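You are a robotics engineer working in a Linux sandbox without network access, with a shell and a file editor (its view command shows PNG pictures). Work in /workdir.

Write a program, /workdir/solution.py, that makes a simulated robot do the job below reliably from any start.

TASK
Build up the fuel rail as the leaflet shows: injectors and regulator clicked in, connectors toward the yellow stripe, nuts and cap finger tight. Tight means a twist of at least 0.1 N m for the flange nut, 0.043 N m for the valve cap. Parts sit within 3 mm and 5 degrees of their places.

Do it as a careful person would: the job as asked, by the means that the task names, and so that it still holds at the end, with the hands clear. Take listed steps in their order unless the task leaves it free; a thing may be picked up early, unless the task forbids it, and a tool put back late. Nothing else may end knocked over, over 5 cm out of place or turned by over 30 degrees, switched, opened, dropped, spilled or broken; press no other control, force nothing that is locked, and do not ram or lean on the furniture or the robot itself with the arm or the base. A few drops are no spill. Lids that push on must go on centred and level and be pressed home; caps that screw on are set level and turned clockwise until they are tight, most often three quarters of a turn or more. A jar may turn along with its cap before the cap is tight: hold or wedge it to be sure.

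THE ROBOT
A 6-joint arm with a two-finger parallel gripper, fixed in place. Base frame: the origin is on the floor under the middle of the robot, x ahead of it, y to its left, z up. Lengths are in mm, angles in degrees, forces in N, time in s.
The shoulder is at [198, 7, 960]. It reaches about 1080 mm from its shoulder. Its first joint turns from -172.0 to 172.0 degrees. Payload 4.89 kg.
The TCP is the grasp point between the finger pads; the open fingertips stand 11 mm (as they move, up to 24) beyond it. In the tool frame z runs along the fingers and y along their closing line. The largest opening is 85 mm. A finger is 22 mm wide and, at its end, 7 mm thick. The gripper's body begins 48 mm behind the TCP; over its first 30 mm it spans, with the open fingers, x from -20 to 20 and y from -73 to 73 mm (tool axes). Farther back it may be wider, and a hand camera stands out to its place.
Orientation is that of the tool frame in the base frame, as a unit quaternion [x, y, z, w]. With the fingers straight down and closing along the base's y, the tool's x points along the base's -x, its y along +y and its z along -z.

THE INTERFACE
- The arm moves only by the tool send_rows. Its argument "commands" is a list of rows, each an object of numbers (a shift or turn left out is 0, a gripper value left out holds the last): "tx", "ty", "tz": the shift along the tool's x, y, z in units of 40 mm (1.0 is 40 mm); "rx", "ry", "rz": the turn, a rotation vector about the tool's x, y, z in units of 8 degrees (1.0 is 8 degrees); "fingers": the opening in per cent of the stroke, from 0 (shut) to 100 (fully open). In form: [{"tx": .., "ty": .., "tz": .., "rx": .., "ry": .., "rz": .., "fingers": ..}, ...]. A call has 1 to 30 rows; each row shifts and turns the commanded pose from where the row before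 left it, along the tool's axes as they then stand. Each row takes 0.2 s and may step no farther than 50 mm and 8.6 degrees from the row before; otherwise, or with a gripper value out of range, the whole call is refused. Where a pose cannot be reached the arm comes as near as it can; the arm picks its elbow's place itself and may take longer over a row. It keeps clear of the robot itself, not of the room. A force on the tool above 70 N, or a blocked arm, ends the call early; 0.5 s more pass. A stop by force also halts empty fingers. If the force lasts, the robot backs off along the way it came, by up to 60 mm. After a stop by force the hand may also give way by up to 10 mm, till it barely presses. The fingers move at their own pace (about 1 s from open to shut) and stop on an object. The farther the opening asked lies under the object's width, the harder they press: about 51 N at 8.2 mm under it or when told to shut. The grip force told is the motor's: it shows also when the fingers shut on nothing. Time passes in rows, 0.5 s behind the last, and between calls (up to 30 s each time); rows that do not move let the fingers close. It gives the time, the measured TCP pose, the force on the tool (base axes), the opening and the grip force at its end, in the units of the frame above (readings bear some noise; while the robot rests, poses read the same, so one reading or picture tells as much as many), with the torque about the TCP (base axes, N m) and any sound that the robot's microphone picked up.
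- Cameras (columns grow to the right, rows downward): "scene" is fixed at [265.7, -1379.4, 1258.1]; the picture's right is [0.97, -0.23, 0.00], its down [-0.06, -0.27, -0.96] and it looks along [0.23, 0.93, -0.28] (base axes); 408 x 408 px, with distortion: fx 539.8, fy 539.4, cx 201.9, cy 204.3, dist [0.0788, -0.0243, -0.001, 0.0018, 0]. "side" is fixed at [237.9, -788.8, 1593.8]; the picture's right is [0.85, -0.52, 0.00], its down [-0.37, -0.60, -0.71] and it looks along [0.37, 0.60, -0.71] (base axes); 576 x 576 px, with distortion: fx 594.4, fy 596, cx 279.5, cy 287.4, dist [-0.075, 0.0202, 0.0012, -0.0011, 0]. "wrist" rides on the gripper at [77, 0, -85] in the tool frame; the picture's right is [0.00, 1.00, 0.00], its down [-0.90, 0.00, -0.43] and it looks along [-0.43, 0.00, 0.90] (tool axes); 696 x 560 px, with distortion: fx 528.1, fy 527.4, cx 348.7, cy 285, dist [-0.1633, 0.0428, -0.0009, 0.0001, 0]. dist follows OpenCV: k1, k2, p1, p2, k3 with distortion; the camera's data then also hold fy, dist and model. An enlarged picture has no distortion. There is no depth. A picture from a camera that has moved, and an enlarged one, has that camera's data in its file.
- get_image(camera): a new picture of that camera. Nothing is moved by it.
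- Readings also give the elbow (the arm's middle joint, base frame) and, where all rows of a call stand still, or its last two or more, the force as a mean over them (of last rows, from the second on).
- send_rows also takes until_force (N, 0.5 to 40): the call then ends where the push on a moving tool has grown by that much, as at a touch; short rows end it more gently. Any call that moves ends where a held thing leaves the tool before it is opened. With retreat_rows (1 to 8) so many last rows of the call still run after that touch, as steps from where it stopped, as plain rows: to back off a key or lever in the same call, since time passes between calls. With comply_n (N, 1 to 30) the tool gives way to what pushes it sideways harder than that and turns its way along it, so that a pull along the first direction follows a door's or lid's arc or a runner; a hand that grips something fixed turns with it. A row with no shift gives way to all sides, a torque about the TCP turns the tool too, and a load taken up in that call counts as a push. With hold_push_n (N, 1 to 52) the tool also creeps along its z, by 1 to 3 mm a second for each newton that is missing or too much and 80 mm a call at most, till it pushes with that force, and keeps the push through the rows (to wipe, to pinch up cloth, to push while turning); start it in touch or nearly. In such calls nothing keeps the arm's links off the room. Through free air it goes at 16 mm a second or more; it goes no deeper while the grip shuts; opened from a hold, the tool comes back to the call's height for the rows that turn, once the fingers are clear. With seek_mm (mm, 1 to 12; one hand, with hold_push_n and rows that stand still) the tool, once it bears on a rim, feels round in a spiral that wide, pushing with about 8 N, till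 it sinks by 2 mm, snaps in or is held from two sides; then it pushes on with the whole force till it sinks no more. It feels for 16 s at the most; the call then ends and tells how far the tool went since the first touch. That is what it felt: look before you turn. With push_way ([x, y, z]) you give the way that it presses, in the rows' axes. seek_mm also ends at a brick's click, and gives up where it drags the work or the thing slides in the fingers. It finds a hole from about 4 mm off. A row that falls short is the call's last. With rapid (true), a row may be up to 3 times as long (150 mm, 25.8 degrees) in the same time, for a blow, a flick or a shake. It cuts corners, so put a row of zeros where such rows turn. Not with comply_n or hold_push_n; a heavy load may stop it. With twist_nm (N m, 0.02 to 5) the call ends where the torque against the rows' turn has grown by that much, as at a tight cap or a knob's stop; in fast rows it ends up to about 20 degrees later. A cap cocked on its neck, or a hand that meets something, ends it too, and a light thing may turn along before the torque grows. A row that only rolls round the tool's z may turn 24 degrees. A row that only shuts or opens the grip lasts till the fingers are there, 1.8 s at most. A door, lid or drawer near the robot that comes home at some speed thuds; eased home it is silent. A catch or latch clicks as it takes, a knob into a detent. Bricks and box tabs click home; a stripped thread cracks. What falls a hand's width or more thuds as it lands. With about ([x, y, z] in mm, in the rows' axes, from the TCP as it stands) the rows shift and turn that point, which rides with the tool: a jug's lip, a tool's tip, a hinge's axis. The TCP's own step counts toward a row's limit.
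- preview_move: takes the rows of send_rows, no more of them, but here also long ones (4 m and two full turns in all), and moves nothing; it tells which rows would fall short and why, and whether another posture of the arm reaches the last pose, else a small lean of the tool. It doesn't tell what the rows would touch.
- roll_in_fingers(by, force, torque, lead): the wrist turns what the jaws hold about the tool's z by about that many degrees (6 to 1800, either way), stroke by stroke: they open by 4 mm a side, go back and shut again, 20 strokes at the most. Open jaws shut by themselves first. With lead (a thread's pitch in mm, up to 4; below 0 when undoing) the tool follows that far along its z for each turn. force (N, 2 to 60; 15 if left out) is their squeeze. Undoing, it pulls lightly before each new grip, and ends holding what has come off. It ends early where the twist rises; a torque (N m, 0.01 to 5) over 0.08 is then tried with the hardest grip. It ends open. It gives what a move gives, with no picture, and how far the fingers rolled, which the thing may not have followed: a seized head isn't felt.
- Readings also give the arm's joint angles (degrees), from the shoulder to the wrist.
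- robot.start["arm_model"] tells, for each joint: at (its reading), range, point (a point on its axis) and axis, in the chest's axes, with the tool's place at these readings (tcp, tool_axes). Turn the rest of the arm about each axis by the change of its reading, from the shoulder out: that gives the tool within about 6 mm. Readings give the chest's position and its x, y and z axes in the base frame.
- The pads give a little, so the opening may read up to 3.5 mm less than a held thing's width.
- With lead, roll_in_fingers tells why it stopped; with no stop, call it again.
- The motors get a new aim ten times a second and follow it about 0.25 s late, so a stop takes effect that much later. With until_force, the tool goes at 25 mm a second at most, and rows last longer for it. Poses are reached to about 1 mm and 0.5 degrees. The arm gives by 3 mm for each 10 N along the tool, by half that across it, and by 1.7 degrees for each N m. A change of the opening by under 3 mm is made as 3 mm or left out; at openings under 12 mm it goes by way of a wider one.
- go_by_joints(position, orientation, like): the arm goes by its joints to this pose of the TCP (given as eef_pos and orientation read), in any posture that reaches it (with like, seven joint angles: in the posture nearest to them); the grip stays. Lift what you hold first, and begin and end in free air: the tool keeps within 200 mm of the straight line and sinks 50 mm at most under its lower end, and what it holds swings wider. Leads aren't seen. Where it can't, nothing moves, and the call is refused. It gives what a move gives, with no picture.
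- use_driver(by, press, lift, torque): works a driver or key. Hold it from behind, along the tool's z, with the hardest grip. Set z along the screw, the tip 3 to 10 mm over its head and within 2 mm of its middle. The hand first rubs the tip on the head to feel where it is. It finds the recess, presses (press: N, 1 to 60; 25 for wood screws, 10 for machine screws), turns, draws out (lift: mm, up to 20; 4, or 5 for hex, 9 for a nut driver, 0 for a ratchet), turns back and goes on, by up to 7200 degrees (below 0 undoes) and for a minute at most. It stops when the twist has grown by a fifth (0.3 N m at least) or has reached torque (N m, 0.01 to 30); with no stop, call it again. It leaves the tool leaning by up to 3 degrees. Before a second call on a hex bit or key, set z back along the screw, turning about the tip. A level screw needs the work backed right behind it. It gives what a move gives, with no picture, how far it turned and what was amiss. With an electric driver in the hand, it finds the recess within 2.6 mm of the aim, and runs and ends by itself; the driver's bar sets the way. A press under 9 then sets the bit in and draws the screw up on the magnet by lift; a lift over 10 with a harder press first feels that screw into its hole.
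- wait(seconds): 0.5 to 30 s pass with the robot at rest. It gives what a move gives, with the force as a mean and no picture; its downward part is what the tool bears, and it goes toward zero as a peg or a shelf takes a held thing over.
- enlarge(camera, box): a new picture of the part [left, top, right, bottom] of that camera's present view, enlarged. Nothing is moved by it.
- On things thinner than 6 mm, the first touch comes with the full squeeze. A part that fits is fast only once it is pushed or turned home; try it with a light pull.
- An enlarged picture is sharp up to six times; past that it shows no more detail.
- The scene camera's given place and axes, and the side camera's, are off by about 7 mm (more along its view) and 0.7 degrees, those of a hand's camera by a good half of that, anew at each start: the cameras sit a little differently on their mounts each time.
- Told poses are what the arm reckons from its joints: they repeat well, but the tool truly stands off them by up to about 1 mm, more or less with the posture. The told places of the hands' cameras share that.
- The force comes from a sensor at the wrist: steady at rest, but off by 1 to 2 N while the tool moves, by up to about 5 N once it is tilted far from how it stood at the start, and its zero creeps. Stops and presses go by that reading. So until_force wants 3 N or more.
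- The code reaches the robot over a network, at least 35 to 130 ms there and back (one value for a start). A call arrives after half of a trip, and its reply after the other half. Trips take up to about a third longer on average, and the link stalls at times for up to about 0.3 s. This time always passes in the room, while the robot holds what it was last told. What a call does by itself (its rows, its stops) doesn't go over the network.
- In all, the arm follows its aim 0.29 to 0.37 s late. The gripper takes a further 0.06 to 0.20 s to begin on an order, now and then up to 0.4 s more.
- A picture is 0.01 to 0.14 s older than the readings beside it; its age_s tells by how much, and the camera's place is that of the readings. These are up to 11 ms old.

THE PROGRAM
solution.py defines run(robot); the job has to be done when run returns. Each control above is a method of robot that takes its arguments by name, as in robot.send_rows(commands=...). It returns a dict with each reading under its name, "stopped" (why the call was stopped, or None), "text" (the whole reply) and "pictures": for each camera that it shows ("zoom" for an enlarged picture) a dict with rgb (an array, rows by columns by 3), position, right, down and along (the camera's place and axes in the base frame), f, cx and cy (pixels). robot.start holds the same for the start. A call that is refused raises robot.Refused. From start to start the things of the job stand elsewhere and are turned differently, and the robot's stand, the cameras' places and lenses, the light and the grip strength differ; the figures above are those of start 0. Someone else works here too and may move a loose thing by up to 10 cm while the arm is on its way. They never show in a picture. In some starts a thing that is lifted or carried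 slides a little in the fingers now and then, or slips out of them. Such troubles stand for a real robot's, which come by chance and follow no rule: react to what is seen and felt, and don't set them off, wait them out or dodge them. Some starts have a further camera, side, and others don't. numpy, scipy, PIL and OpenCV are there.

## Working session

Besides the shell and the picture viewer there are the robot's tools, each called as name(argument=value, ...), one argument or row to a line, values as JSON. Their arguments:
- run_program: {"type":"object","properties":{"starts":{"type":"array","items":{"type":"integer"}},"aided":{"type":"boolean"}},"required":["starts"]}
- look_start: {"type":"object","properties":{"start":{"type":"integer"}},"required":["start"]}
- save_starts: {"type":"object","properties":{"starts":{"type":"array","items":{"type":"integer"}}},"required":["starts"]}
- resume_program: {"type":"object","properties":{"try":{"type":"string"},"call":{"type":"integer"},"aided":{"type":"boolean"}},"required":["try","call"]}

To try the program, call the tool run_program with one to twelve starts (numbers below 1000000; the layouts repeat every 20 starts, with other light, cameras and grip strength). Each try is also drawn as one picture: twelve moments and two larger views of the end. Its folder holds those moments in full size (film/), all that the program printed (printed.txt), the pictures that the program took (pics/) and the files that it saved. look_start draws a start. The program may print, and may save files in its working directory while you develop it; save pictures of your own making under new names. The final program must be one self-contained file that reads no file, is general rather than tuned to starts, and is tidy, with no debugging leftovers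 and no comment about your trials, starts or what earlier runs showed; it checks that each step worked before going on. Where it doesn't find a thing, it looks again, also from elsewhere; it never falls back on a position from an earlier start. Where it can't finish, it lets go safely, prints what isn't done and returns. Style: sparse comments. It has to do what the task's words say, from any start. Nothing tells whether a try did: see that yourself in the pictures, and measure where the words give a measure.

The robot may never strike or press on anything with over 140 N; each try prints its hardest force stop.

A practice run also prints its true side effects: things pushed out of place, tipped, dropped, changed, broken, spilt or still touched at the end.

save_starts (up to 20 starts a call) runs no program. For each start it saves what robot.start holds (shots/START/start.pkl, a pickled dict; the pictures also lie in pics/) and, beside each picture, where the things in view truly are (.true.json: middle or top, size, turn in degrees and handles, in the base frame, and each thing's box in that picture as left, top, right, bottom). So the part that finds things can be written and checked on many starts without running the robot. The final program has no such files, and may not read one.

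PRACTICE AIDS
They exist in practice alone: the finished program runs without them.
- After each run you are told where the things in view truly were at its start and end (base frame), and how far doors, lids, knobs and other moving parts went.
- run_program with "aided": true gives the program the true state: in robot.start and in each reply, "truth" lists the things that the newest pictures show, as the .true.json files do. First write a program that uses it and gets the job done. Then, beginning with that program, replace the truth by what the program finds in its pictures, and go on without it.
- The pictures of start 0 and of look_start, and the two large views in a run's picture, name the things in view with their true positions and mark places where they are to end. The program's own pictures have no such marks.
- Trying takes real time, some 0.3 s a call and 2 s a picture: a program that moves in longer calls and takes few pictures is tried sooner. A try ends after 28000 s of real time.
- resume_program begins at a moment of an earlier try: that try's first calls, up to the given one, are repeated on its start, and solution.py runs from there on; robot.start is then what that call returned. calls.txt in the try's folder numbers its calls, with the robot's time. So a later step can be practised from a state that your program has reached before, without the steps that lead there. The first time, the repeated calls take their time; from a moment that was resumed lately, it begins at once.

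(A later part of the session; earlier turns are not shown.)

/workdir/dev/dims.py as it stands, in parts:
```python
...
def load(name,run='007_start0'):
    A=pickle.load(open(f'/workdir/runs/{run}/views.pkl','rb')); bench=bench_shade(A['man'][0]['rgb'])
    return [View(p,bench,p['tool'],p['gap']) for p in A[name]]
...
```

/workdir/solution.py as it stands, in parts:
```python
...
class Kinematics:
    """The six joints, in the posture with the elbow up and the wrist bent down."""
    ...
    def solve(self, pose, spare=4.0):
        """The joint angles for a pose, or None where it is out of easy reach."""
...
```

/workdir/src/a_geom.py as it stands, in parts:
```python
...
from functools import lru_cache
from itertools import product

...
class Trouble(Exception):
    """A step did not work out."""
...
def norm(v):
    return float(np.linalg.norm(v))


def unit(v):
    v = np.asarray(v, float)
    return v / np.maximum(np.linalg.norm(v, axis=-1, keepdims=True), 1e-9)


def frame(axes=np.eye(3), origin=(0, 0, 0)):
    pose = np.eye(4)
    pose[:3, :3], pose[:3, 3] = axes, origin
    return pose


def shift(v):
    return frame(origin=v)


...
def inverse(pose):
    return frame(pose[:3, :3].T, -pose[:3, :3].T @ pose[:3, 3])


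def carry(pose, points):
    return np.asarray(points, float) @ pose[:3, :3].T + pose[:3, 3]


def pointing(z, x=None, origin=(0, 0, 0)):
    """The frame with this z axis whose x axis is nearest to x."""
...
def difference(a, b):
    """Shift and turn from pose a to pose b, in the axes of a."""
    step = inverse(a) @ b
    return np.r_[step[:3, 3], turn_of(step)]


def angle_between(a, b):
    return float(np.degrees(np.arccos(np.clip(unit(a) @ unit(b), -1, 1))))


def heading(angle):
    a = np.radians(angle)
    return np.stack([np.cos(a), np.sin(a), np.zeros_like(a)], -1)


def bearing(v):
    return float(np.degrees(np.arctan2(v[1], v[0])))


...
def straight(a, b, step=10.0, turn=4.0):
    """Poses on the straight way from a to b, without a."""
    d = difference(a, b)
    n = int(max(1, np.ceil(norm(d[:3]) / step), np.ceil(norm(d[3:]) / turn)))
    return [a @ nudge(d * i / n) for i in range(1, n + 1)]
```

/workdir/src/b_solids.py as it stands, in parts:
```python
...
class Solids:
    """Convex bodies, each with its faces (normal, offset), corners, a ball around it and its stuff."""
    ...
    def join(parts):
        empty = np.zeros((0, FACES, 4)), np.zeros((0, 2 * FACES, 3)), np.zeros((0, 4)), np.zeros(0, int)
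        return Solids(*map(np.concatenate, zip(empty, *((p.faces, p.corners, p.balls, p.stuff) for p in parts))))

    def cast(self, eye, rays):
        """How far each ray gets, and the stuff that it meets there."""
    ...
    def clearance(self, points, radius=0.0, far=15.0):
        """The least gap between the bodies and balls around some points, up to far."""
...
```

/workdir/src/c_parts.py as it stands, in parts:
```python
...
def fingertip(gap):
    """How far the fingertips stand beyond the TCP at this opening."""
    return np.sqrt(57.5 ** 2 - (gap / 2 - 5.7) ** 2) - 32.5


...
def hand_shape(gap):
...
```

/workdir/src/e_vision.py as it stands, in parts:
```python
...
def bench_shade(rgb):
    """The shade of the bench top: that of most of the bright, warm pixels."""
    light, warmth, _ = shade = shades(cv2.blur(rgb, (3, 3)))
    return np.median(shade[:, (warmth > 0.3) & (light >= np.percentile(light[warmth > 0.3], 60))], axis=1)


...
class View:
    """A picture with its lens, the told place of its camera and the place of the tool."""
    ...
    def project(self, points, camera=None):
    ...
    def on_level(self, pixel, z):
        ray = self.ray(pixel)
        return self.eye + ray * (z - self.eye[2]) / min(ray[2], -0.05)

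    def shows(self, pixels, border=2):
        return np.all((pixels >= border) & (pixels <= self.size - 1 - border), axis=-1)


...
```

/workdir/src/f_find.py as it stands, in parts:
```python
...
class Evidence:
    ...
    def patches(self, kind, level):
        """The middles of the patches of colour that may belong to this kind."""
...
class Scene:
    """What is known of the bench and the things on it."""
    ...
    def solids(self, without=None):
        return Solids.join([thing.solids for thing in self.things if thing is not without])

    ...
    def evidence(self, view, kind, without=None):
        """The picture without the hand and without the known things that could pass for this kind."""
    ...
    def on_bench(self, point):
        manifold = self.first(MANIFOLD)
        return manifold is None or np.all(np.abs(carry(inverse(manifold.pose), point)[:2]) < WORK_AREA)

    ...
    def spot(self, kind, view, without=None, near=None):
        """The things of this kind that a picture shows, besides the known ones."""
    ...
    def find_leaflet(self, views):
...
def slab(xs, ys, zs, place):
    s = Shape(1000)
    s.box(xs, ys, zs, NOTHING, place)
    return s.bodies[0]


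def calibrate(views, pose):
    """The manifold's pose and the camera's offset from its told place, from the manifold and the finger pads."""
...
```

```bash
cd /workdir && cat src/f_find.py; cat dev/lib.py; cat /tmp/t.py; cat dev/collect1.py
```

```text
def refine(shape, pose, views, others, reaches, spread):
    """Fits a shape to its edges in some pictures; gives the pose and the share of edges that agree."""
    def posed(x):
        return pose @ shift(shape.middle) @ nudge(x) @ shift(-shape.middle)

    x, spread = np.zeros(6), np.array(spread, float)
    for reach in reaches:
        matches = [match_edges(view, shape, posed(x), others(view), reach) for view in views]
        weights = np.concatenate([m.weights for m in matches])
        if weights.sum() < 5:
            return pose, 0.0
        tolerance = max(reach / 3, 0.12, 0.4 / max(m.scale for m in matches))
        x = least_squares(lambda x: np.concatenate([m.misses(posed(x)) for m in matches]), weights, spread, tolerance, x)
    return posed(x), agreement(matches, posed(x))


def agreement(matches, pose):
    good = sum(m.weights[np.abs(m.misses(pose)) < max(0.3, 0.7 / m.scale)].sum() for m in matches)
    return good / max(sum(m.sought for m in matches), 20)


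def outline(view, solids, grow=0.0):
    """The mask of the pixels that the bodies cover, grown by some mm."""
    mask = np.zeros(view.size[::-1], np.uint8)
    for corners, ball in zip(solids.corners, solids.balls):
        corners = np.vstack([corners, (corners + np.roll(corners, 1, 0)) / 2])
        if ((corners - view.eye) @ view.camera[:3, 2]).min() > 10:
            hull = cv2.convexHull(view.project(corners).round().astype(np.int32))
            cv2.fillConvexPoly(mask, hull, 1)
            cv2.polylines(mask, [hull], True, 1, 1 + int(2 * grow * view.focal[0] / norm(ball[:3] - view.eye)))
    return mask > 0


class Evidence:
    """For each stuff and pixel of a picture, how much it speaks for that stuff; nothing where it is hidden."""

    def __init__(self, view, hidden):
        tints, light = view.tints, -0.9 * view.tints[BLACK]
        dark = ramp(-light, 0.45, 0.85) * (1 - tints[GREEN]) * (1 - tints[BLUE])
        looks = {**tints, BLACK: dark, STEEL: tints[STEEL] * (1 - dark * 0.7), WHITE: tints[STEEL] * ramp(light, 0, 0.2)}
        self.view, self.hidden = view, hidden
        self.maps = np.stack([np.pad((looks[stuff] - 0.4) * ~hidden, 1) for stuff in sorted(looks)])

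    def patches(self, kind, level):
        """The middles of the patches of colour that may belong to this kind."""
        view = self.view
        mask = (self.maps[kind.mark, 1:-1, 1:-1] > 0).astype(np.uint8)
        scale = view.focal[0] / norm(view.on_level(view.size / 2, level) - view.eye)
        kernel = cv2.getStructuringElement(cv2.MORPH_ELLIPSE, (int(2 * scale) * 2 + 1,) * 2)
        mask = cv2.morphologyEx(mask, cv2.MORPH_CLOSE, kernel)
        if kind.mark == WHITE:
            mask = cv2.morphologyEx(mask, cv2.MORPH_OPEN, kernel, iterations=4)
        _, _, stats, middles = cv2.connectedComponentsWithStats(mask)
        for count, pixel in zip(stats[1:, 4], middles[1:]):
            depth = (view.on_level(pixel, level) - view.eye) @ view.camera[:3, 2]
            if kind.area[0] < count * (depth / view.focal[0]) ** 2 < kind.area[1]:
                yield pixel

    def likeness(self, shape, axes, origins):
        """For many poses, how well the colours agree, and how much of the shape is in sight (mm2)."""
        skin = probes(shape)
        points = skin[:, :3] @ axes.transpose(0, 2, 1) + origins[:, None]
        facing = np.maximum(((skin[:, 3:6] @ axes.transpose(0, 2, 1)) * unit(self.view.eye - points)).sum(-1), 0)
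        pixels = np.clip(self.view.project(points).round().astype(int) + 1, 0, self.view.size + 1)
        votes = self.maps[skin[:, 6].astype(int), pixels[..., 1], pixels[..., 0]]
        return (votes * facing) @ skin[:, 7], ((votes != 0) * facing) @ skin[:, 7]


@lru_cache(None)
def probes(shape):
    """A few skin points of each stuff, weighted so that small coloured patches count."""
    rows = []
    for stuff in np.unique(shape.skin[:, 6]):
        skin = shape.skin[shape.skin[:, 6] == stuff]
        share = skin[:, 7].sum() / shape.skin[:, 7].sum()
        count = int(30 + 220 * share)
        picked = np.random.default_rng(0).choice(len(skin), count, p=skin[:, 7] / skin[:, 7].sum())
        rows.append(np.c_[skin[picked, :7], np.full(count, skin[:, 7].sum() / count / share ** 0.3)])
    return np.vstack(rows)


def best_poses(kind, evidence, axes, origins, count, slack):
    """The few distinct poses that agree best with the colours, each improved by a random search."""
    def score(axes, origins):
        return sum(e.likeness(kind.shape, axes, origins)[0] for e in evidence)

    rng, middle, picked = np.random.default_rng(0), kind.shape.middle, []
    for i in np.argsort(-score(axes, origins))[:150]:
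        pose = frame(axes[i], origins[i])
        if len(picked) < count and all(apart(kind, pose, other)[1] > 35 for other in picked):
            picked.append(pose)
    for pose in picked:
        for step in (1, 0.6, 0.35, 0.2):
            moves = rng.normal(size=(120, 6)) * step * slack * [1, 1, 0, *[57 / kind.shape.radius] * 3]
            moves[0] = 0
            if kind.upright or len(kind.turns) < 100:
                moves[:, 3:5] = 0
            axes = Rotation.from_rotvec(moves[:, 3:], degrees=True).as_matrix() @ pose[:3, :3]
            origins = carry(pose, middle) + moves[:, :3] - axes @ middle
            best = np.argmax(score(axes, origins))
            pose = frame(axes[best], origins[best])
        yield pose


def apart(kind, a, b):
    """How far two poses of a kind lie apart, in mm and degrees, its symmetry aside."""
    distance = norm(carry(a, kind.shape.middle) - carry(b, kind.shape.middle))
    roll = abs(wrap(bearing(a[:3, :3].T @ b[:3, 0]), kind.period)) if kind.period else 0
    return distance, max(angle_between(a[:3, 2], b[:3, 2]), roll)


class Scene:
    """What is known of the bench and the things on it."""

    def __init__(self):
        self.level = BENCH
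        self.things = []
        self.fences = []

    def first(self, kind):
        return next((thing for thing in self.things if thing.kind is kind), None)

    def loose(self, kind):
        return [thing for thing in self.things if thing.kind is kind and not thing.fitted]

    def solids(self, without=None):
        return Solids.join([thing.solids for thing in self.things if thing is not without])

    def top(self):
        return slab((-3000, 3000), (-3000, 3000), (-100, 0), shift(self.level * Z))

    def obstacles(self, without=None):
        return Solids.join([self.top(), self.solids(without), *self.fences])

    def screens(self, without=None):
        """For a picture, the bodies that may hide a thing in it."""
        solids = self.solids(without)
        return lambda view: Solids.join([solids, view.hand])

    def evidence(self, view, kind, without=None):
        """The picture without the hand and without the known things that could pass for this kind."""
        solids = [view.hand]
        for thing in self.things:
            if thing is not without:
                own = thing.solids
                alike = np.isin(own.stuff, {BRASS: (BRASS, YELLOW)}.get(kind.mark, kind.mark))
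                solids.append(own if thing.kind is LEAFLET or kind is RAIL or kind.upright else own.only(alike))
        return Evidence(view, outline(view, Solids.join(solids), 1.5))

    def on_bench(self, point):
        manifold = self.first(MANIFOLD)
        return manifold is None or np.all(np.abs(carry(inverse(manifold.pose), point)[:2]) < WORK_AREA)

    def guesses(self, kind, view, pixel):
        """The kind in all its turns, resting on what lies behind this pixel."""
        anchors = kind.turns @ np.array(kind.anchor, float)
        heights = anchors[:, 2] - (kind.turns[:, 2] @ kind.shape.solids.corners.reshape(-1, 3).T).min(1)
        ray = view.ray(pixel)
        floor = self.level
        if not kind.upright and kind is not RAIL:
            under = Solids.join([self.top(), *(t.solids.only(t.solids.balls[:, 2] < self.level + 50)
                                               for t in self.things if t.kind.upright)])
            depth = under.cast(view.eye, ray[None])[0][0]
            floor = max(floor, view.eye[2] + ray[2] * min(depth, 3000) - 12)
        return kind.turns, view.eye + np.outer((floor + heights - view.eye[2]) / ray[2], ray) - anchors

    def settle(self, kind, pose, views, without=None, rough=3.0):
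        """The thing at the pose near this one that fits the pictures."""
        reaches = [r for r in (6, 3, 1.5, 0.8) if r <= rough] + [0.5]
        spread = (20, 20, 0.7, 0.01, 0.01, 10) if kind.upright else (6, 6, 6, 12, 12, 12)
        return Thing(kind, *refine(kind.shape, pose, views, self.screens(without), reaches, spread))

    def spot(self, kind, view, without=None, near=None):
        """The things of this kind that a picture shows, besides the known ones."""
        evidence, found = self.evidence(view, kind, without), []
        for pixel in evidence.patches(kind, self.level + 15):
            point = view.on_level(pixel, self.level + 15)
            if not self.on_bench(point) or (near is not None and norm((point - near)[:2]) > 130 + kind.shape.radius):
                continue
            slack = 12 if kind.upright else 2.5
            poses = best_poses(kind, [evidence], *self.guesses(kind, view, pixel), 2 if kind.upright else 4, slack)
            tries = []
            for pose in poses:
                thing = self.settle(kind, pose, [view], without, 6 if kind.upright else 3)
                votes, seen = evidence.likeness(kind.shape, thing.pose[None, :3, :3], thing.pose[None, :3, 3])
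                colour = votes[0] / max(seen[0], 1)
                thing.quality *= ramp(colour, -0.1, 0.25) * min(1, seen[0] / (0.12 * probes(kind.shape)[:, 7].sum()))
                tries.append(thing)
            found.append(max(tries, key=lambda thing: thing.quality))
        return sorted(found, key=lambda thing: -thing.quality)

    def find_leaflet(self, views):
        manifold = self.first(MANIFOLD).pose
        evidence = [self.evidence(view, LEAFLET) for view in views]
        poses = np.array([manifold @ shift([x, y, 0]) @ spin(Z, yaw) for x, y, yaw in
                          product(range(-300, 301, 30), range(100, 401, 20), range(-30, 31, 10))])
        pose = next(best_poses(LEAFLET, evidence, poses[:, :3, :3], poses[:, :3, 3], 1, 15))
        return self.settle(LEAFLET, pose, views, rough=6)


def slab(xs, ys, zs, place):
    s = Shape(1000)
    s.box(xs, ys, zs, NOTHING, place)
    return s.bodies[0]


def calibrate(views, pose):
    """The manifold's pose and the camera's offset from its told place, from the manifold and the finger pads."""
    outlines, pads, nothing = manifold_shape(fine=False), pads_shape(views[0].gap), Solids.join([])
    x, spread = np.zeros(12), np.array([5, 5, 5, 0.6, 0.6, 0.6, 30, 30, 30, 0.01, 0.01, 10])
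    for reach in (12, 8, 5, 3, 2, 1.2, 0.7, 0.5):
        for view in views:
            view.camera = view.told @ nudge(x[:6])
        shape = MANIFOLD.shape if reach < 2.5 else outlines
        matches = [match_edges(view, shape, pose @ nudge(x[6:]), view.hand, reach) for view in views]
        fingers = [match_edges(view, pads, view.tool, nothing, reach) for view in views if reach < 2.5]

        def misses(x):
            offset, manifold = nudge(x[:6]), pose @ nudge(x[6:])
            return np.concatenate([m.misses(manifold, m.view.told @ offset) for m in matches]
                                  + [m.misses(m.view.tool, m.view.told @ offset) for m in fingers])

        x = least_squares(misses, np.concatenate([m.weights for m in matches + fingers]), spread, max(0.2, reach / 3), x)
    for view in views:
        view.camera = view.told @ nudge(x[:6])
    return Thing(MANIFOLD, pose @ nudge(x[6:]), agreement(matches, pose @ nudge(x[6:]))), nudge(x[:6])


import sys,pickle,json
exec(''.join(open('/workdir/src/'+f).read() for f in sorted(__import__('os').listdir('/workdir/src')) if f.endswith('.py')))
np.set_printoptions(precision=2,suppress=True,linewidth=150)
NONE=Solids.join([])
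def overlay(view,items,scale=1,pitch=1.0):
    im=cv2.resize(np.clip(view.rgb[...,::-1],0,255).astype(np.uint8),None,fx=scale,fy=scale,interpolation=cv2.INTER_CUBIC).copy()
    allso=Solids.join([s.solids.at(p) for s,p in items])
    for s,p in items:
        rows=s.edges(carry(inverse(p),view.eye),pitch); P=carry(p,rows[:,:3])
        if not len(P): continue
        vis=allso.cast(view.eye,unit(P-view.eye))[0]>np.linalg.norm(P-view.eye,axis=1)-0.5-2*rows[:,6]
        for u in (view.project(P[vis])+0.5)*scale-0.5:
            if abs(u).max()<5000: cv2.circle(im,(int(u[0]*16),int(u[1]*16)),16,(255,0,255),-1,cv2.LINE_AA,4)
    return im
def sheet(ims,cols,w,path='/tmp/a.png'):
    ims=[cv2.resize(i,(w,int(w*560/696)),interpolation=cv2.INTER_AREA) for i in ims]
    while len(ims)%cols: ims.append(ims[0]*0)
    cv2.imwrite(path,np.vstack([np.hstack(ims[i:i+cols]) for i in range(0,len(ims),cols)]))
import time; t0=time.time()
exec(open('/workdir/dev/lib.py').read())
print('load',time.time()-t0, len(hand_shape(30).points),[len(k.shape.points) for k in NEEDED])
ims=[]
for s in map(int,sys.argv[1:]):
    t0=time.time()
    A=pickle.load(open(f'runs/006_start{s}/views.pkl','rb')); bench=bench_shade(A[0]['rgb'])
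    V=[View(p,bench,np.eye(4),p['tool'],OPEN) for p in A]
    sc=Scene(); m=sc.spot(MANIFOLD,V[0]); print(s,'man',[round(t.quality,2) for t in m])
    man,off=calibrate(V,m[0].pose); sc.things.append(man); sc.level=man.pose[2,3]; print('  cal',round(man.quality,2),man.pose[:3,3],off[:3,3],turn_of(off))
    lf=sc.find_leaflet(V); sc.things.append(lf); L=inverse(man.pose)@lf.pose; print('  leaf',round(lf.quality,2),L[:3,3],turn_of(L))
    for kind in (LARGE_BLOCK,SMALL_BLOCK,RAIL,REGULATOR,INJECTOR,NUT,CAP):
        c=sorted([t for v in V for t in sc.spot(kind,v)],key=lambda t:-t.quality); k=[]
        for t in c:
            if all(norm(t.middle-o.middle)>15 for o in k): k.append(t)
        n=NEEDED.get(kind,1); sc.things+=k[:n]
        print('  ',kind.name,[(round(float(t.quality),2),carry(inverse(man.pose),t.middle).round().astype(int).tolist(),round(angle_between(t.pose[:3,2],Z))) for t in k[:n+2]])
    print('  t',time.time()-t0)
    ims+=[overlay(v,[(t.kind.shape,t.pose) for t in sc.things],pitch=4) for v in V[1:]]
sheet(ims,3,620)
import pickle
CAM=frame(np.array([[0,1,0],[-0.9027,0,-0.4303],[-0.4303,0,0.9027]]).T,[77,0,-85])
def run(robot):
    K=Kinematics(robot.start)
    st={'o':robot.start}
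    def pose(o): return frame(Rotation.from_quat(o['orientation']).as_matrix(),o['eef_pos'])
    def go(T):
        cur=pose(st['o']); q0=K.solve(cur,0); q1=K.solve(T)
        if q1 is None: print('unreach',T[:3,3]); return False
        n=40
        for n in range(2,200):
            P=[K.pose(q0+(q1-q0)*(i/n)) for i in range(n+1)]; P[0]=cur
            D=np.array([difference(a,b) for a,b in zip(P,P[1:])])
            if np.linalg.norm(D[:,:3],axis=1).max()<45 and np.linalg.norm(D[:,3:],axis=1).max()<8: break
        rows=[dict(zip(['tx','ty','tz','rx','ry','rz'],map(float,d/[40,40,40,8,8,8]))) for d in D]+[{'tx':0}]
        for i in range(0,len(rows),30): st['o']=robot.send_rows(commands=rows[i:i+30])
        e=difference(T,pose(st['o'])); j=np.delete(st['o']['joint angles'],2)
        if norm(e)>3 or np.abs(j-q1).max()>3: print('err',e.round(1),(j-q1).round(1),st['o']['stopped'])
        return True
    out=[]
    def snap():
        o=robot.get_image(camera='wrist'); p=dict(o['pictures']['wrist']); p['tool']=pose(st['o']); p['truth']=o.get('truth'); out.append(p)
    c=np.mean([t['centre'] for t in robot.start['truth'] if t['name']!='leaflet'],axis=0)
    az=bearing(c)
    def view(eye,t,az):
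        return pointing(np.array(t)-eye,heading(az+90),eye)@inverse(CAM)
    e=heading(az)
    if go(view(e*420+Z*1330,e*650+Z*740,az)): snap()
    for da,r in [(-35,620),(0,600),(35,620)]:
        e=heading(az+da)
        if go(view(e*r+Z*1260,e*(r+110)+Z*740,az+da)): snap()
    pickle.dump(out,open('views.pkl','wb'))
```

View /workdir/start0/pics/000_side.png

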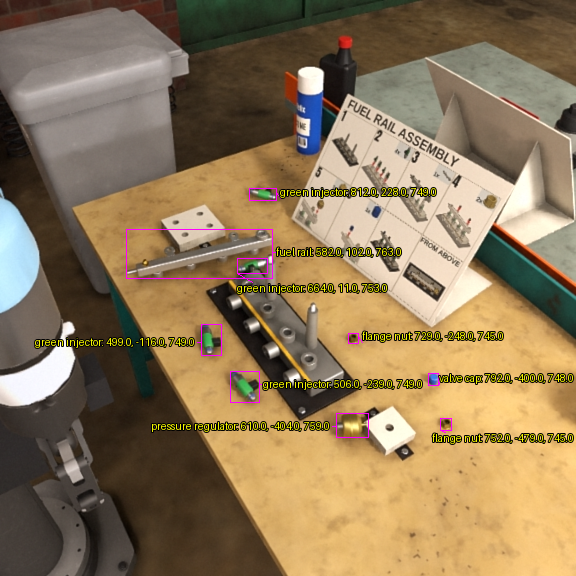

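```bash
cd /workdir && ls shots/0 shots/0/pics; cat shots/0/pics/*side*true.json 2>/dev/null | head -c 2500; nproc; free -g; python3 -c "import numpy,scipy,cv2,sys;print(sys.version,numpy.__version__,scipy.__version__,cv2.__version__)"; python3 /tmp/t.py 0 1
```

```text
shots/0:
pics
start.pkl

shots/0/pics:
000_scene.json
000_scene.png
000_scene.true.json
000_side.json
000_side.png
000_side.true.json
000_wrist.json
000_wrist.png
000_wrist.true.json
{"time_s": 0.0, "things": [{"name": "fuel rail", "centre": [582.0, 102.0, 763.0], "size": [310.0, 52.0, 46.0], "yaw": -11.0, "tilt": 0, "foot_top_z": [740.0, 786.0], "box": [126, 229, 272, 278]}, {"name": "green injector", "centre": [664.0, 11.0, 753.0], "size": [21.0, 34.0, 68.0], "yaw": 86.0, "tilt": 92, "foot_top_z": [735.0, 771.0], "box": [237, 258, 267, 273]}, {"name": "green injector", "centre": [506.0, -239.0, 749.0], "size": [21.0, 34.0, 68.0], "yaw": -16.0, "tilt": 92, "foot_top_z": [736.0, 763.0], "box": [230, 371, 259, 402]}, {"name": "green injector", "centre": [812.0, 228.0, 749.0], "size": [21.0, 34.0, 68.0], "yaw": 16.0, "tilt": 92, "foot_top_z": [736.0, 763.0], "box": [249, 188, 276, 200]}, {"name": "green injector", "centre": [499.0, -116.0, 749.0], "size": [21.0, 34.0, 68.0], "yaw": -40.0, "tilt": 92, "foot_top_z": [736.0, 763.0], "box": [201, 324, 221, 355]}, {"name": "flange nut", "centre": [729.0, -248.0, 745.0], "size": [18.0, 18.0, 10.0], "yaw": 107.0, "tilt": 0, "foot_top_z": [740.0, 750.0], "box": [348, 333, 358, 343]}, {"name": "flange nut", "centre": [752.0, -479.0, 745.0], "size": [18.0, 18.0, 10.0], "yaw": 52.0, "tilt": 0, "foot_top_z": [740.0, 750.0], "box": [440, 418, 451, 430]}, {"name": "pressure regulator", "centre": [610.0, -404.0, 759.0], "size": [37.0, 37.0, 50.0], "yaw": 149.0, "tilt": 87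, "foot_top_z": [739.0, 779.0], "box": [336, 413, 368, 437]}, {"name": "valve cap", "centre": [792.0, -400.0, 748.0], "size": [16.0, 16.0, 16.0], "yaw": -31.0, "tilt": 0, "foot_top_z": [740.0, 756.0], "box": [428, 373, 438, 385]}]}2
               total        used        free      shared  buff/cache   available
Mem:               3           0           3           0           0           3
Swap:              0           0           0
3.13.15 (main, Aug  5 2026, 12:25:43) [GCC 15.3.0] 2.3.5 1.16.1 4.12.0
load 0.40248799324035645 2756 [1078, 2792, 762, 390, 274]
0 man [np.float64(0.45)]
  cal 0.72 [ 609.7  -170.27  740.06] [-4.53 -2.05  5.45] [ 0.14  0.09 -0.46]
  leaf 0.37 [ -6.56 243.03   0.  ] [0.  0.  7.3]
   injector block [(0.87, [-365, 0, 11], 0)]
   regulator block [(0.74, [271, 50, 9], 0), (0.09, [-273, -25, 9], 0)]
   rail [(0.61, [-271, -27, 21], 6), (0.19, [-278, -114, 26], 87), (0.18, [-272, -85, 27], 89)]
   regulator [(0.29, [234, -2, 23], 20), (0.05, [-270, 22, 21], 101), (0.04, [-422, 195, 19], 75)]
   injector [(0.6, [-180, 54, 10], 93), (0.54, [71, -107, 15], 93), (0.49, [-398, 202, 14], 90), (0.44, [-53, -110, 14], 86)]
   flange nut [(0.53, [78, 118, 5], 2), (0.15, [215, 4, 8], 105), (0.14, [-306, 36, 6], 179), (0.07, [-394, -63, 6], 0)]
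   valve cap [(0.71, [229, 182, 8], 0), (0.0, [-507, 379, 8], 90)]
  t 21.164825201034546
1 man [np.float64(0.69)]
  cal 0.76 [610.06 -19.9  738.94] [ 0.6  -1.85 -0.17] [-0.27 -0.03  0.01]
  leaf 0.22 [-97.27 224.37  -0.02] [ 0.    0.   -8.22]
   injector block [(0.95, [-365, 0, 11], 0)]
   regulator block [(0.86, [270, 50, 9], 0)]
   rail [(0.3, [-325, 129, 19], 54), (0.22, [-306, 135, 27], 89), (0.13, [-479, 116, 19], 60)]
   regulator [(0.33, [221, 153, 25], 173), (0.1, [-600, 250, 27], 22)]
   injector [(0.64, [-44, -146, 8], 90), (0.57, [-237, -106, 9], 91), (0.51, [-83, 130, 14], 93), (0.37, [-440, -54, 15], 74)]
   flange nut [(0.69, [48, -91, 5], 179), (0.54, [82, -173, 5], 180), (0.22, [236, 172, 8], 105), (0.13, [-388, 109, 7], 104)]
   valve cap [(0.91, [365, 116, 8], 2)]
  t 11.138112545013428
```

```bash
cd /workdir && cat dev/collect2.py | head -60; python3 - <<'E'
import pickle,numpy as np
A=pickle.load(open('runs/007_start0/views.pkl','rb'))
for k,v in A.items():
    for p in (v if isinstance(v,list) else [v])[:3]:
        print(k,p['rgb'].shape,{a:(np.round(b,3).tolist() if a not in('rgb','tool','truth','model') else None) for a,b in p.items() if a in('f','cx','cy','along','right','dist','fy')})
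    if k=='inj':break
E
ls runs/007_start0 runs/007_start0/pics | head -30; head -20 runs/007_start0/calls.txt | cut -c1-200
```

```text
import pickle
CAM=frame(np.array([[0,1,0],[-0.9027,0,-0.4303],[-0.4303,0,0.9027]]).T,[77,0,-85])
def run(robot):
    K=Kinematics(robot.start)
    st={'o':robot.start}
    def pose(o): return frame(Rotation.from_quat(o['orientation']).as_matrix(),o['eef_pos'])
    def go(T):
        cur=pose(st['o']); q0=K.solve(cur,0); q1=K.solve(T)
        if q1 is None: print('unreach',T[:3,3]); return False
        n=40
        for n in range(2,200):
            P=[K.pose(q0+(q1-q0)*(i/n)) for i in range(n+1)]; P[0]=cur
            D=np.array([difference(a,b) for a,b in zip(P,P[1:])])
            if np.linalg.norm(D[:,:3],axis=1).max()<45 and np.linalg.norm(D[:,3:],axis=1).max()<8: break
        rows=[dict(zip(['tx','ty','tz','rx','ry','rz'],map(float,d/[40,40,40,8,8,8]))) for d in D]+[{'tx':0}]
        for i in range(0,len(rows),30): st['o']=robot.send_rows(commands=rows[i:i+30])
        e=difference(T,pose(st['o'])); j=np.delete(st['o']['joint angles'],2)
        if norm(e)>3 or np.abs(j-q1).max()>3: print('err',e.round(1),(j-q1).round(1),st['o']['stopped'])
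        return True
    out={}
    def snap(name,z=None,t=None):
        if z:
            C=pose(st['o'])@CAM; d=carry(inverse(C),t); u=528*d[0]/d[2]+348; v=528*d[1]/d[2]+285
            o=robot.enlarge(camera='wrist',box=[int(u-348/z),int(v-280/z),int(u+348/z),int(v+280/z)]); p=dict(o['pictures']['zoom'])
        else: o=robot.get_image(camera='wrist'); p=dict(o['pictures']['wrist'])
        p['tool']=pose(st['o']); p['gap']=st['o']['finger_gap']; out.setdefault(name,[]).append(p)
    def look(name,t,dist,tilt,az,z,roll=0):
        t=np.array(t,float); e=heading(az)
        eye=t+dist*(np.cos(np.radians(tilt))*Z+np.sin(np.radians(tilt))*e)
        for r in [roll,roll+180]:
            T=pointing(t-eye,heading(az-90),eye)@spin(Z,r)@inverse(CAM)
            q=K.solve(T)
            if q is not None and T[2,3]>900 and T[0,3]<780 and (K.links(q)[:,0]<790).all() and (K.links(q)[:,2]>950).all():
                go(T); snap(name,z,t); return
        print('skip',name,tilt,az)
    go(frame(np.diag([-1.,1,-1]),[500,-150,1100]))
    for gp in [100,60,35,0,100]:
        st['o']=robot.send_rows(commands=[{'fingers':gp}]); st['o']=robot.send_rows(commands=[{'tx':0}]); snap('fing')
    m=[615,-150,780]
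    for tilt,az,d in [(0,180,420),(25,180,420),(25,0,400),(25,90,420),(25,-90,420),(50,180,420),(50,120,450),(50,-120,450),(25,45,400),(25,-135,400)]:
        look('man',m,d,tilt,az,1.15 if abs(np.sin(np.radians(az)))<.5 else None)
    for t in [[605,-60,800],[625,-240,800]]:
        for tilt,az,d in [(5,180,300),(30,180,300),(55,180,380),(50,90,380),(50,-90,380),(25,0,300)]:
            look('man',t,d,tilt,az,2.2)
    go(frame(np.diag([-1.,1,-1]),[500,-150,1100]))
    for t in [[500,110,765],[660,85,765]]:
        for tilt,az,d in [(3,180,280),(25,0,280),(55,90,400),(55,-90,420),(50,170,380)]:
            look('rail',t,d,tilt,az,2.2)
    for tilt,az,d in [(3,180,280),(25,0,280),(50,90,380),(50,170,380)]:
        look('blk4',[620,190,755],d,tilt,az,2.2)
    go(frame(np.diag([-1.,1,-1]),[500,-150,1100]))
    for tilt,az,d in [(3,180,280),(25,0,280),(50,-90,380),(50,170,380),(55,-30,420)]:
        look('inj',[506,-239,749],d,tilt,az,d/75)
    for tilt,az,d in [(10,180,280),(25,-90,280),(55,-120,380),(55,170,380)]:
        look('reg',[610,-404,759],d,tilt,az,d/70)
        look('blk1',[668,-445,759],d,tilt,az,d/100)
    for tilt,az,d in [(15,180,280),(55,-120,380),(55,170,380)]:
        look('nut',[752,-479,745],d,tilt,az,6)
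        look('cap',[792,-400,748],d,tilt,az,6)
    pickle.dump(out,open('views.pkl','wb'))
fing (560, 696, 3) {'right': [-0.0, 1.0, -0.002], 'along': [0.431, -0.002, -0.902], 'f': 528.1, 'cx': 348.7, 'cy': 285.0, 'fy': 527.4, 'dist': [-0.163, 0.043, -0.001, 0.0, 0.0]}
fing (560, 696, 3) {'right': [-0.0, 1.0, -0.002], 'along': [0.431, -0.002, -0.902], 'f': 528.1, 'cx': 348.7, 'cy': 285.0, 'fy': 527.4, 'dist': [-0.163, 0.043, -0.001, 0.0, 0.0]}
fing (560, 696, 3) {'right': [-0.0, 1.0, -0.002], 'along': [0.431, -0.002, -0.902], 'f': 528.1, 'cx': 348.7, 'cy': 285.0, 'fy': 527.4, 'dist': [-0.163, 0.043, -0.001, 0.0, 0.0]}
man (562, 696, 3) {'right': [-0.002, 1.0, -0.002], 'along': [-0.004, -0.002, -1.0], 'f': 553.2, 'cx': 349.6, 'cy': 279.5}
man (562, 696, 3) {'right': [0.002, 1.0, -0.004], 'along': [0.426, -0.004, -0.905], 'f': 553.5, 'cx': 349.6, 'cy': 282.0}
man (562, 696, 3) {'right': [0.001, -1.0, 0.002], 'along': [-0.424, -0.002, -0.906], 'f': 552.7, 'cx': 350.1, 'cy': 283.2}
rail (562, 696, 3) {'right': [-0.003, 1.0, -0.002], 'along': [0.057, -0.002, -0.998], 'f': 1133.1, 'cx': 351.7, 'cy': 286.2}
rail (562, 696, 3) {'right': [1.0, -0.002, 0.001], 'along': [-0.0, -0.818, -0.576], 'f': 1134.4, 'cx': 351.8, 'cy': 282.8}
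rail (562, 696, 3) {'right': [-1.0, 0.001, -0.001], 'along': [0.001, 0.818, -0.575], 'f': 1134.4, 'cx': 351.8, 'cy': 280.5}
blk4 (562, 696, 3) {'right': [0.002, 1.0, -0.0], 'along': [0.051, -0.0, -0.999], 'f': 1133.5, 'cx': 354.0, 'cy': 283.9}
blk4 (562, 696, 3) {'right': [1.0, 0.002, 0.0], 'along': [0.002, -0.765, -0.644], 'f': 1134.1, 'cx': 349.6, 'cy': 278.3}
blk4 (562, 696, 3) {'right': [0.173, 0.985, -0.007], 'along': [0.754, -0.137, -0.642], 'f': 1134.8, 'cx': 347.2, 'cy': 285.1}
inj (562, 696, 3) {'right': [0.0, 1.0, -0.001], 'along': [0.054, -0.001, -0.999], 'f': 1948.3, 'cx': 348.8, 'cy': 284.4}
inj (562, 696, 3) {'right': [-0.002, -1.0, 0.004], 'along': [-0.425, -0.003, -0.905], 'f': 1958.3, 'cx': 354.4, 'cy': 288.2}
inj (562, 696, 3) {'right': [-1.0, -0.002, 0.004], 'along': [-0.004, 0.764, -0.645], 'f': 2650.7, 'cx': 356.4, 'cy': 278.3}
runs/007_start0:
calls.txt
film
film.png
pics
printed.txt
solution.py
views.pkl

runs/007_start0/pics:
000_scene.json
000_scene.png
000_side.json
000_side.png
000_wrist.json
000_wrist.png
004_wrist.json
004_wrist.png
008_wrist.json
008_wrist.png
011_wrist.json
011_wrist.png
015_wrist.json
015_wrist.png
018_wrist.json
018_wrist.png
020_zoom.json
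020_zoom.png
023_zoom.json
023_zoom.png
1 3.0 s send_rows
2 3.9 s send_rows
3 4.7 s send_rows
4 4.8 s get_image
5 6.2 s send_rows
6 7.1 s send_rows
7 7.1 s get_image
8 8.4 s send_rows
9 9.2 s send_rows
10 9.3 s get_image
11 10.7 s send_rows
12 11.6 s send_rows
13 11.6 s get_image
14 13.7 s send_rows
15 14.5 s send_rows
16 14.6 s get_image
17 16.2 s send_rows
18 16.3 s enlarge
19 17.9 s send_rows
20 18.0 s enlarge
```

```bash
cd /workdir && cat > src/g_arm.py <<'E'
# ---------------------------------------------------------------- moves

ROW, ROW_UNITS = ('tx', 'ty', 'tz', 'rx', 'ry', 'rz'), np.array([40, 40, 40, 8, 8, 8])


class Arm:
    """Sends the moves and keeps the last readings."""

    def __init__(self, robot):
        self.robot = robot
        self.read(robot.start)

    def read(self, reply, aim=None):
        self.pose = frame(Rotation.from_quat(reply['orientation']).as_matrix(), reply['eef_pos'])
        self.gap, self.force = reply['finger_gap'], np.array(reply['force'])
        self.stopped, self.text = reply.get('stopped'), reply.get('text', '')
        there = aim is not None and not self.stopped and np.all(np.abs(difference(aim, self.pose)) < [2, 2, 2, 1, 1, 1])
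        self.aim = aim if there else self.pose
        return there

    def follow(self, poses, rest=1, **options):
        """Goes through the poses, with a row for each; tells whether it got to their end."""
        poses = poses + poses[-1:] * rest
        for first in range(0, len(poses), 30):
            part = poses[first:first + 30]
            rows = [dict(zip(ROW, (difference(a, b) / ROW_UNITS).tolist())) for a, b in zip([self.aim] + part, part)]
            if not self.read(self.robot.send_rows(commands=rows, **options), part[-1]):
                return False
        return True

    def slide(self, pose, step=20.0, **options):
        return self.follow(straight(self.aim, pose, step), **options)

    def settle(self, pose):
        """Takes out what the joints' friction has left of the way to a pose nearby."""
        for _ in range(3):
            rest = difference(self.pose, pose)
            if norm(rest[:3]) < 0.3 and norm(rest[3:]) < 0.4:
                break
            self.aim = self.pose
            self.slide(pose)
        self.aim = pose

    def grip(self, gap):
        self.read(self.robot.send_rows(commands=[{'fingers': float(np.clip(100 * gap / OPEN, 0, 100))}]), self.aim)
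E
cat > src/h_plan.py <<'E'
# ---------------------------------------------------------------- planning

STAND_OFF, LIFT, HOVER = 70.0, 40.0, 14.0


@dataclass
class Grasp:
    """The tool's pose in a part's frame."""
    tool: np.ndarray
    width: float
    cost: float


def grasps(centre, width, closings, leans, depth, cost=0.0):
    """Grasps around a point: the closing line turned about z, the fingers leaned about the closing line."""
    spots = [(0, d) for d in (11, 8, 5.5, 3.5) if d <= depth] + [(-6, 5), (6, 5), (-8, 3), (8, 3), (-4, 1), (4, 1)]
    angles = [(closing - 90, 180 + lean) for closing, lean in product(closings, leans)]
    return [Grasp(frame(axes, centre + axes @ [aside, 0, deep - fingertip(width)]), width,
                  cost + 0.15 * (depth - deep) + 0.1 * abs(aside))
            for axes in Rotation.from_euler('ZY', angles, degrees=True).as_matrix() for aside, deep in spots]


ROUND, LEANS = range(0, 360, 15), range(-150, 151, 15)
GRASPS = {
    INJECTOR: (grasps((0, 0, 38), 19, (90, 270), LEANS, 11)
               + grasps((7.2, 0, 41), 33.4, (-9, 0, 9, 171, 180, 189), LEANS, 11, 0.3)
               + grasps((0, 0, 62), 13.5, ROUND, LEANS, 8, 2)
               + grasps((0, 0, 20), 21, ROUND, LEANS, 8, 3)),
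    RAIL: [grasp for x in (0, -15, 15) for grasp in grasps((x, 0, 25), 19.2, (90, 270), range(-45, 46, 15), 11, abs(x) / 5)],
    REGULATOR: grasps((0, 0, 25), 37, ROUND, LEANS, 11),
    NUT: grasps((0, 0, 6), 13, range(30, 360, 60), LEANS, 3.5),
    CAP: grasps((0, 0, 9), 15.7, ROUND, LEANS, 5.5),
}


@dataclass
class Seat:
    """A place for a part in the frame of its host, and how far the part slides in to get there."""
    host: Thing
    place: np.ndarray
    entry: float = 0.0
    final: bool = False

    @property
    def pose(self):
        return self.host.pose @ self.place


@dataclass
class Transfer:
    thing: Thing
    grasp: Grasp
    opening: float
    seat: Seat
    release: float


def lean_of(pose):
    return float(np.degrees(np.arccos(np.clip(-pose[2, 2], -1, 1))))


class Planner:
    """Finds grasps, ways and viewpoints at which the robot has room."""

    def __init__(self, start, scene):
        self.kinematics, self.scene = Kinematics(start), scene
        self.stand = slab((-120, 120), (-120, 120), (-1000, 60), shift(self.kinematics.base))

    def room(self, pose, points, obstacles, far=15.0):
        """The least gap left by the arm, and by these points of the tool's frame."""
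        joints = self.kinematics.solve(pose, 2)
        if joints is None:
            return -np.inf
        points, links = carry(pose, points), self.kinematics.links(joints)
        if np.linalg.norm(points[::12, None] - links[:10], axis=2).min() < 70:
            return -np.inf
        return min(obstacles.clearance(points, 0, far), obstacles.clearance(links, 60, far), self.stand.clearance(points, 0, far))

    def travel(self, a, b):
        a, b = self.kinematics.solve(a, 0), self.kinematics.solve(b)
        return np.inf if a is None or b is None else norm((b - a) * [2, 2, 1, 1, 1, 0.5])

    def joint_line(self, a, b):
        """Poses, each a row apart, on the way on which all joints move evenly."""
        ends, count = (self.kinematics.solve(a, 0), self.kinematics.solve(b, 0)), 1
        if ends[0] is None or ends[1] is None:
            return straight(a, b, 40, 7)
        while True:
            poses = [self.kinematics.pose(joints) for joints in np.linspace(*ends, count + 1)]
            steps = np.array([difference(p, q) for p, q in zip(poses, poses[1:])])
            excess = np.max(np.linalg.norm(steps.reshape(-1, 2, 3), axis=2) / [42, 7.5])
            if excess <= 1:
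                return poses[1:]
            count = int(np.ceil(count * excess))

    def raised(self, pose, height):
        """The pose at this height, drawn in toward the robot as far as it takes to be in reach."""
        inward = unit((self.kinematics.base - pose[:3, 3]) * [1, 1, 0])
        poses = (shift(max(height - pose[2, 3], 0) * Z + d * inward) @ pose for d in (0, 30, 70, 130, 200, -60, -120))
        return next((p for p in poses if self.kinematics.solve(p) is not None), pose)

    def route(self, start, goal, points, obstacles):
        """A low, free way for the hand with its load."""
        def free(poses):
            between = (p for a, b in zip([start] + poses, poses) for p in straight(a, b, 22, 8))
            return all(self.room(p, points, obstacles) >= needed(p) for p in between)

        def needed(pose):
            return min(14, *(room - 1 + norm(pose[:3, 3] - end[:3, 3]) / 6 for end, room in ends))

        ends = [(end, self.room(end, points, obstacles)) for end in (start, goal)]
        floor = min(start[2, 3], goal[2, 3])
        backs = [(start, goal)] + [(start @ shift(-d * Z), goal @ shift(-d * Z)) for d in (80,)]
        for (first, last), rise in product(backs, (0, 40, 80, 130, 180, 250, 330, 420)):
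            stops = [start, self.raised(first, floor + rise), self.raised(last, floor + rise), goal]
            poses = [p for a, b in zip(stops, stops[1:]) if norm(difference(a, b)) > 0.01 for p in self.joint_line(a, b)]
            if free(poses):
                return poses
        raise Trouble('there is no free way for the arm')

    def viewpoints(self, start, point, distance, yaws=range(0, 360, 30), unlike=None, without=None):
        """Poses from which the camera has a point in the middle of its picture, the handiest first."""
        options = []
        for tilt, side, yaw in product((1, 15, 30, 45), range(0, 360, 30), yaws):
            way = np.cos(np.radians(tilt)) * Z + np.sin(np.radians(tilt)) * heading(side)
            pose = pointing(-way, heading(yaw), point + distance * way) @ inverse(MOUNT)
            if (tilt > 1 or side == 0) and (unlike is None or angle_between(way, unlike - point) > 25):
                options.append((tilt + lean_of(pose) / 2 + self.travel(start, pose) / 4, pose))
        obstacles, screens = self.scene.obstacles(), Solids.join([self.scene.solids(without), *self.scene.fences])
        for cost, pose in sorted(options, key=lambda option: option[0]):
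            eye = (pose @ MOUNT)[:3, 3]
            if (cost < np.inf and screens.cast(eye, unit(point - eye)[None])[0][0] > distance - 40
                    and self.room(pose, hand_shape(round(OPEN)).points, obstacles, 25) >= 25):
                yield pose

    def opening(self, kind, pose, grasp, rise, obstacles, margin):
        """How far the fingers can open around a part at this pose; None if it cannot be taken or left there."""
        def clear(gap, poses, solids, least):
            return all(self.room(p, hand_shape(round(gap)).points, solids, least + 1) > least for p in poses)

        tool = pose @ grasp.tool
        if not clear(grasp.width, [tool], self.scene.top(), 1.2):
            return None
        own = kind.shape.solids.at(pose)
        if own.clearance(carry(tool, hand_shape(round(grasp.width + 2)).points), 0, 1) < 0:
            return None
        if not clear(grasp.width, [shift(h * Z) @ tool for h in np.linspace(0, rise, 4)], obstacles, margin):
            return None
        way = [tool @ shift(-d * Z) for d in (0, 8, 18, 30, 48, STAND_OFF)]
        for gap in (grasp.width + 14, grasp.width + 9, grasp.width + 5):
            if clear(gap, way, obstacles, margin) and clear(gap, way, Solids.join([own, self.scene.top()]), 1.2):
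                return gap
        return None

    def transfer(self, start, thing, seats, steepest, margin):
        """The handiest way to bring a thing to one of the seats, with the tool leaning there by no more than steepest."""
        options, goal = [], seats[0].pose
        for grasp in GRASPS[thing.kind]:
            tool = thing.pose @ grasp.tool
            leans = lean_of(tool), lean_of(goal @ grasp.tool)
            if leans[0] < 70 and leans[1] <= steepest and abs(tool[2, 1]) < 0.6:
                cost = grasp.cost + (leans[0] / 35) ** 2 + (leans[1] / 45) ** 2 + 4 * abs(tool[2, 1])
                options.append((cost + self.travel(start, tool) / 400, grasp))
        obstacles = Solids.join([self.scene.solids(thing), *self.scene.fences])
        for cost, grasp in sorted(options, key=lambda option: option[0]):
            opening = cost < np.inf and self.opening(thing.kind, thing.pose, grasp, LIFT, obstacles, margin)
            if opening:
                ways = [(self.travel(thing.pose @ grasp.tool, seat.pose @ grasp.tool), seat) for seat in seats]
                for _, seat in sorted((way for way in ways if way[0] < np.inf), key=lambda way: way[0]):
                    release = self.opening(thing.kind, seat.pose, grasp, seat.entry + LIFT, obstacles, 1.0)
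                    if release:
                        return Transfer(thing, grasp, opening, seat, release)
        return None
E
cat > src/i_sight.py <<'E'
# ---------------------------------------------------------------- getting about and looking

class Worker:
    """The arm with its camera, and what it knows of the bench."""

    def __init__(self, robot):
        self.robot, self.arm, self.scene = robot, Arm(robot), Scene()
        self.planner = Planner(robot.start, self.scene)
        self.lens = View(robot.start['pictures']['wrist'], np.zeros(3), np.eye(4), self.arm.pose, OPEN)
        self.bench, self.offset = None, np.eye(4)
        self.held, self.hold = None, None

    def go(self, pose):
        for _ in range(3):
            points = hand_shape(round(self.arm.gap)).points
            if self.held:
                points = np.vstack([points, carry(self.hold, self.held.kind.shape.points)])
            poses = self.planner.route(self.arm.aim, pose, points, self.scene.obstacles(self.held))
            if not poses or self.arm.follow(poses):
                return
            if self.held:
                self.check_hold()
        raise Trouble('the arm does not get where it should')

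    def look(self, points=None):
        """A picture of the hand camera, enlarged around some points if they are given."""
        if points is None:
            picture = self.robot.get_image(camera='wrist')['pictures']['wrist']
        else:
            camera = self.arm.pose @ inverse(self.lens.tool) @ self.lens.told @ self.offset
            pixels, size = self.lens.project(points, camera), self.lens.size
            low, high = np.clip(pixels.min(0), 0, size), np.clip(pixels.max(0), 0, size)
            half = size * np.clip(np.max((high - low) / size), 1 / 6, 1) / 2
            middle = np.clip((low + high) / 2, half, size - half)
            box = np.r_[middle - half, middle + half].round().astype(int).tolist()
            picture = self.robot.enlarge(camera='wrist', box=box)['pictures']['zoom']
        if self.bench is None:
            self.bench = bench_shade(picture['rgb'])
        return View(picture, self.bench, self.offset, self.arm.pose, self.arm.gap)

    def look_at(self, point, radius):
        return self.look(point + radius * np.vstack([np.eye(3), -np.eye(3), heading(np.arange(45, 360, 90))]))

    def face(self, point, distance, **wishes):
        """Takes the camera to where it sees a point; tells whether it could."""
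        for pose in islice(self.planner.viewpoints(self.arm.aim, point, distance, **wishes), 3):
            try:
                self.go(pose)
                return True
            except Trouble:
                continue
        return False

    def find_manifold(self):
        """Finds the manifold from high up, and learns from it how the camera sits on the hand."""
        scene, base = self.scene, self.planner.kinematics.base
        scene.fences = [slab((-3000, 3000), (-3000, 3000), (0, min(300, self.arm.pose[2, 3] - BENCH - 40)), shift(BENCH * Z))]
        pictures = self.robot.start['pictures']
        fixed = pictures.get('side', pictures['scene'])
        aim = np.array(fixed['position']) + np.array(fixed['along']) * (BENCH - fixed['position'][2]) / fixed['along'][2]
        for reach, turn in product((480, 700), (0, -35, 35, -70, 70, -105, 105)):
            side = bearing(aim - base) + turn
            if not self.face(base * [1, 1, 0] + reach * heading(side) + BENCH * Z, 600, yaws=[side + 90]):
                continue
            self.bench = None
            found = scene.spot(MANIFOLD, self.look())
            if found and found[0].quality > 0.2:
                pose, views = found[0].pose, []
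                for x, yaw in ((-150, 90), (0, 0), (150, -90)):
                    if self.face(carry(pose, [x, 0, 30]), 470, yaws=[bearing(pose[:3, 3] - base) + yaw]):
                        views.append(self.look())
                manifold, offset = calibrate(views, pose) if len(views) > 1 else (found[0], self.offset)
                if manifold.quality > 0.5:
                    self.offset, scene.level = offset, manifold.pose[2, 3]
                    scene.things.append(manifold)
                    return views
        raise Trouble('the manifold is not to be seen')
E
sed -i 's/^from itertools import product/from itertools import islice, product/' src/a_geom.py
cat > dev/hook.py <<'E'


# ---------------------------------------------------------------- DEV
import pickle, time, os
np.set_printoptions(precision=2, suppress=True, linewidth=200)
class Spy:
    def __init__(self, robot, n=0):
        self._r = robot; self.start = robot.start; self.Refused = robot.Refused; self.n = n; self.last = robot.start
        self.log = open('log.txt', 'w'); self.shots = {}
    def __getattr__(self, name):
        f = getattr(self._r, name)
        def call(**k):
            r = f(**k); self.n += 1
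            a = {x: (len(y) if x == 'commands' and len(y) > 1 else y) for x, y in k.items()}
            if 'eef_pos' in r:
                self.last = r
                extra = [l for l in r['text'].split('\n') if not l.split(':')[0] in ('time_s', 'eef_pos', 'orientation', 'force', 'wrist_torque', 'finger_gap', 'grasp_force', 'joint angles', 'elbow', 'chest position', 'chest axes')]
                print(self.n, r['time_s'], name, a, '->', r['eef_pos'], 'F', r['force'], 'T', r['wrist_torque'], 'gap', r['finger_gap'], r['grasp_force'], 'STOP ' + str(r['stopped']) if r['stopped'] else '', '|', ' '.join(extra), file=self.log, flush=True)
            else:
                print(self.n, name, a, file=self.log, flush=True)
                for p in r.get('pictures', {}).values():
                    self.shots[self.n] = dict({x: y for x, y in p.items() if x != 'rgb'}, eef_pos=self.last['eef_pos'], orientation=self.last['orientation'], gap=self.last['finger_gap'], truth=r.get('truth'))
                    pickle.dump(self.shots, open('shots.pkl', 'wb'))
            return r
        return call
E
cat > dev/x_survey.py <<'E'
def run(robot):
    robot = Spy(robot); w = Worker(robot); t0 = time.process_time()
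    views = w.find_manifold(); sc = w.scene; M = sc.first(MANIFOLD)
    print('man', M.pose[:3, 3], round(bearing(M.pose[:3, 0]), 1), round(M.quality, 2), difference(np.eye(4), w.offset), robot.n)
    seen = []
    for x in (380, 0, -380):
        if not w.face(carry(M.pose, [x, 30, 0]), 540, yaws=[bearing(M.pose[:3, 0]) + a for a in (0, 90, 180, 270)]):
            print('no view', x); continue
        v = w.look(); views.append(v)
        if len(sc.things) == 1: sc.things.append(sc.find_leaflet(views))
        for kind in (LARGE_BLOCK, SMALL_BLOCK, REGULATOR, INJECTOR, NUT, CAP):
            for px in sc.evidence(v, kind).patches(kind, sc.level + 15):
                p = v.on_level(px, sc.level + 15)
                if sc.on_bench(p) and v.shows(px, 30) and all(norm(p - q) > 15 for q in seen):
                    seen.append(p); w.look_at(p, kind.shape.radius + 15)
                    print(robot.n, kind.name, carry(inverse(M.pose), p)[:2].round(), file=robot.log, flush=True)
    pickle.dump((M.pose, w.offset, w.bench), open('cal.pkl', 'wb'))
    print('cpu', time.process_time() - t0, len(seen))
E
cat > dev/build.sh <<'E'
#!/bin/bash
# build.sh [dev script]  -> solution.py
cd /workdir
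python3 - "$@" <<'P'
import sys,glob
parts=[open(f).read().strip('\n') for f in sorted(glob.glob('src/*.py'))]
if len(sys.argv)>1: parts+=[open('dev/hook.py').read().strip('\n'),open(sys.argv[1]).read().strip('\n')]
open('solution.py','w').write('\n\n\n'.join(parts)+'\n')
P
python3 -c "import ast;ast.parse(open('/workdir/solution.py').read())"
E
chmod +x dev/build.sh; dev/build.sh dev/x_survey.py; time python3 -c "import solution"
```

```text
real	0m1.105s
user	0m0.849s
sys	0m0.193s
```

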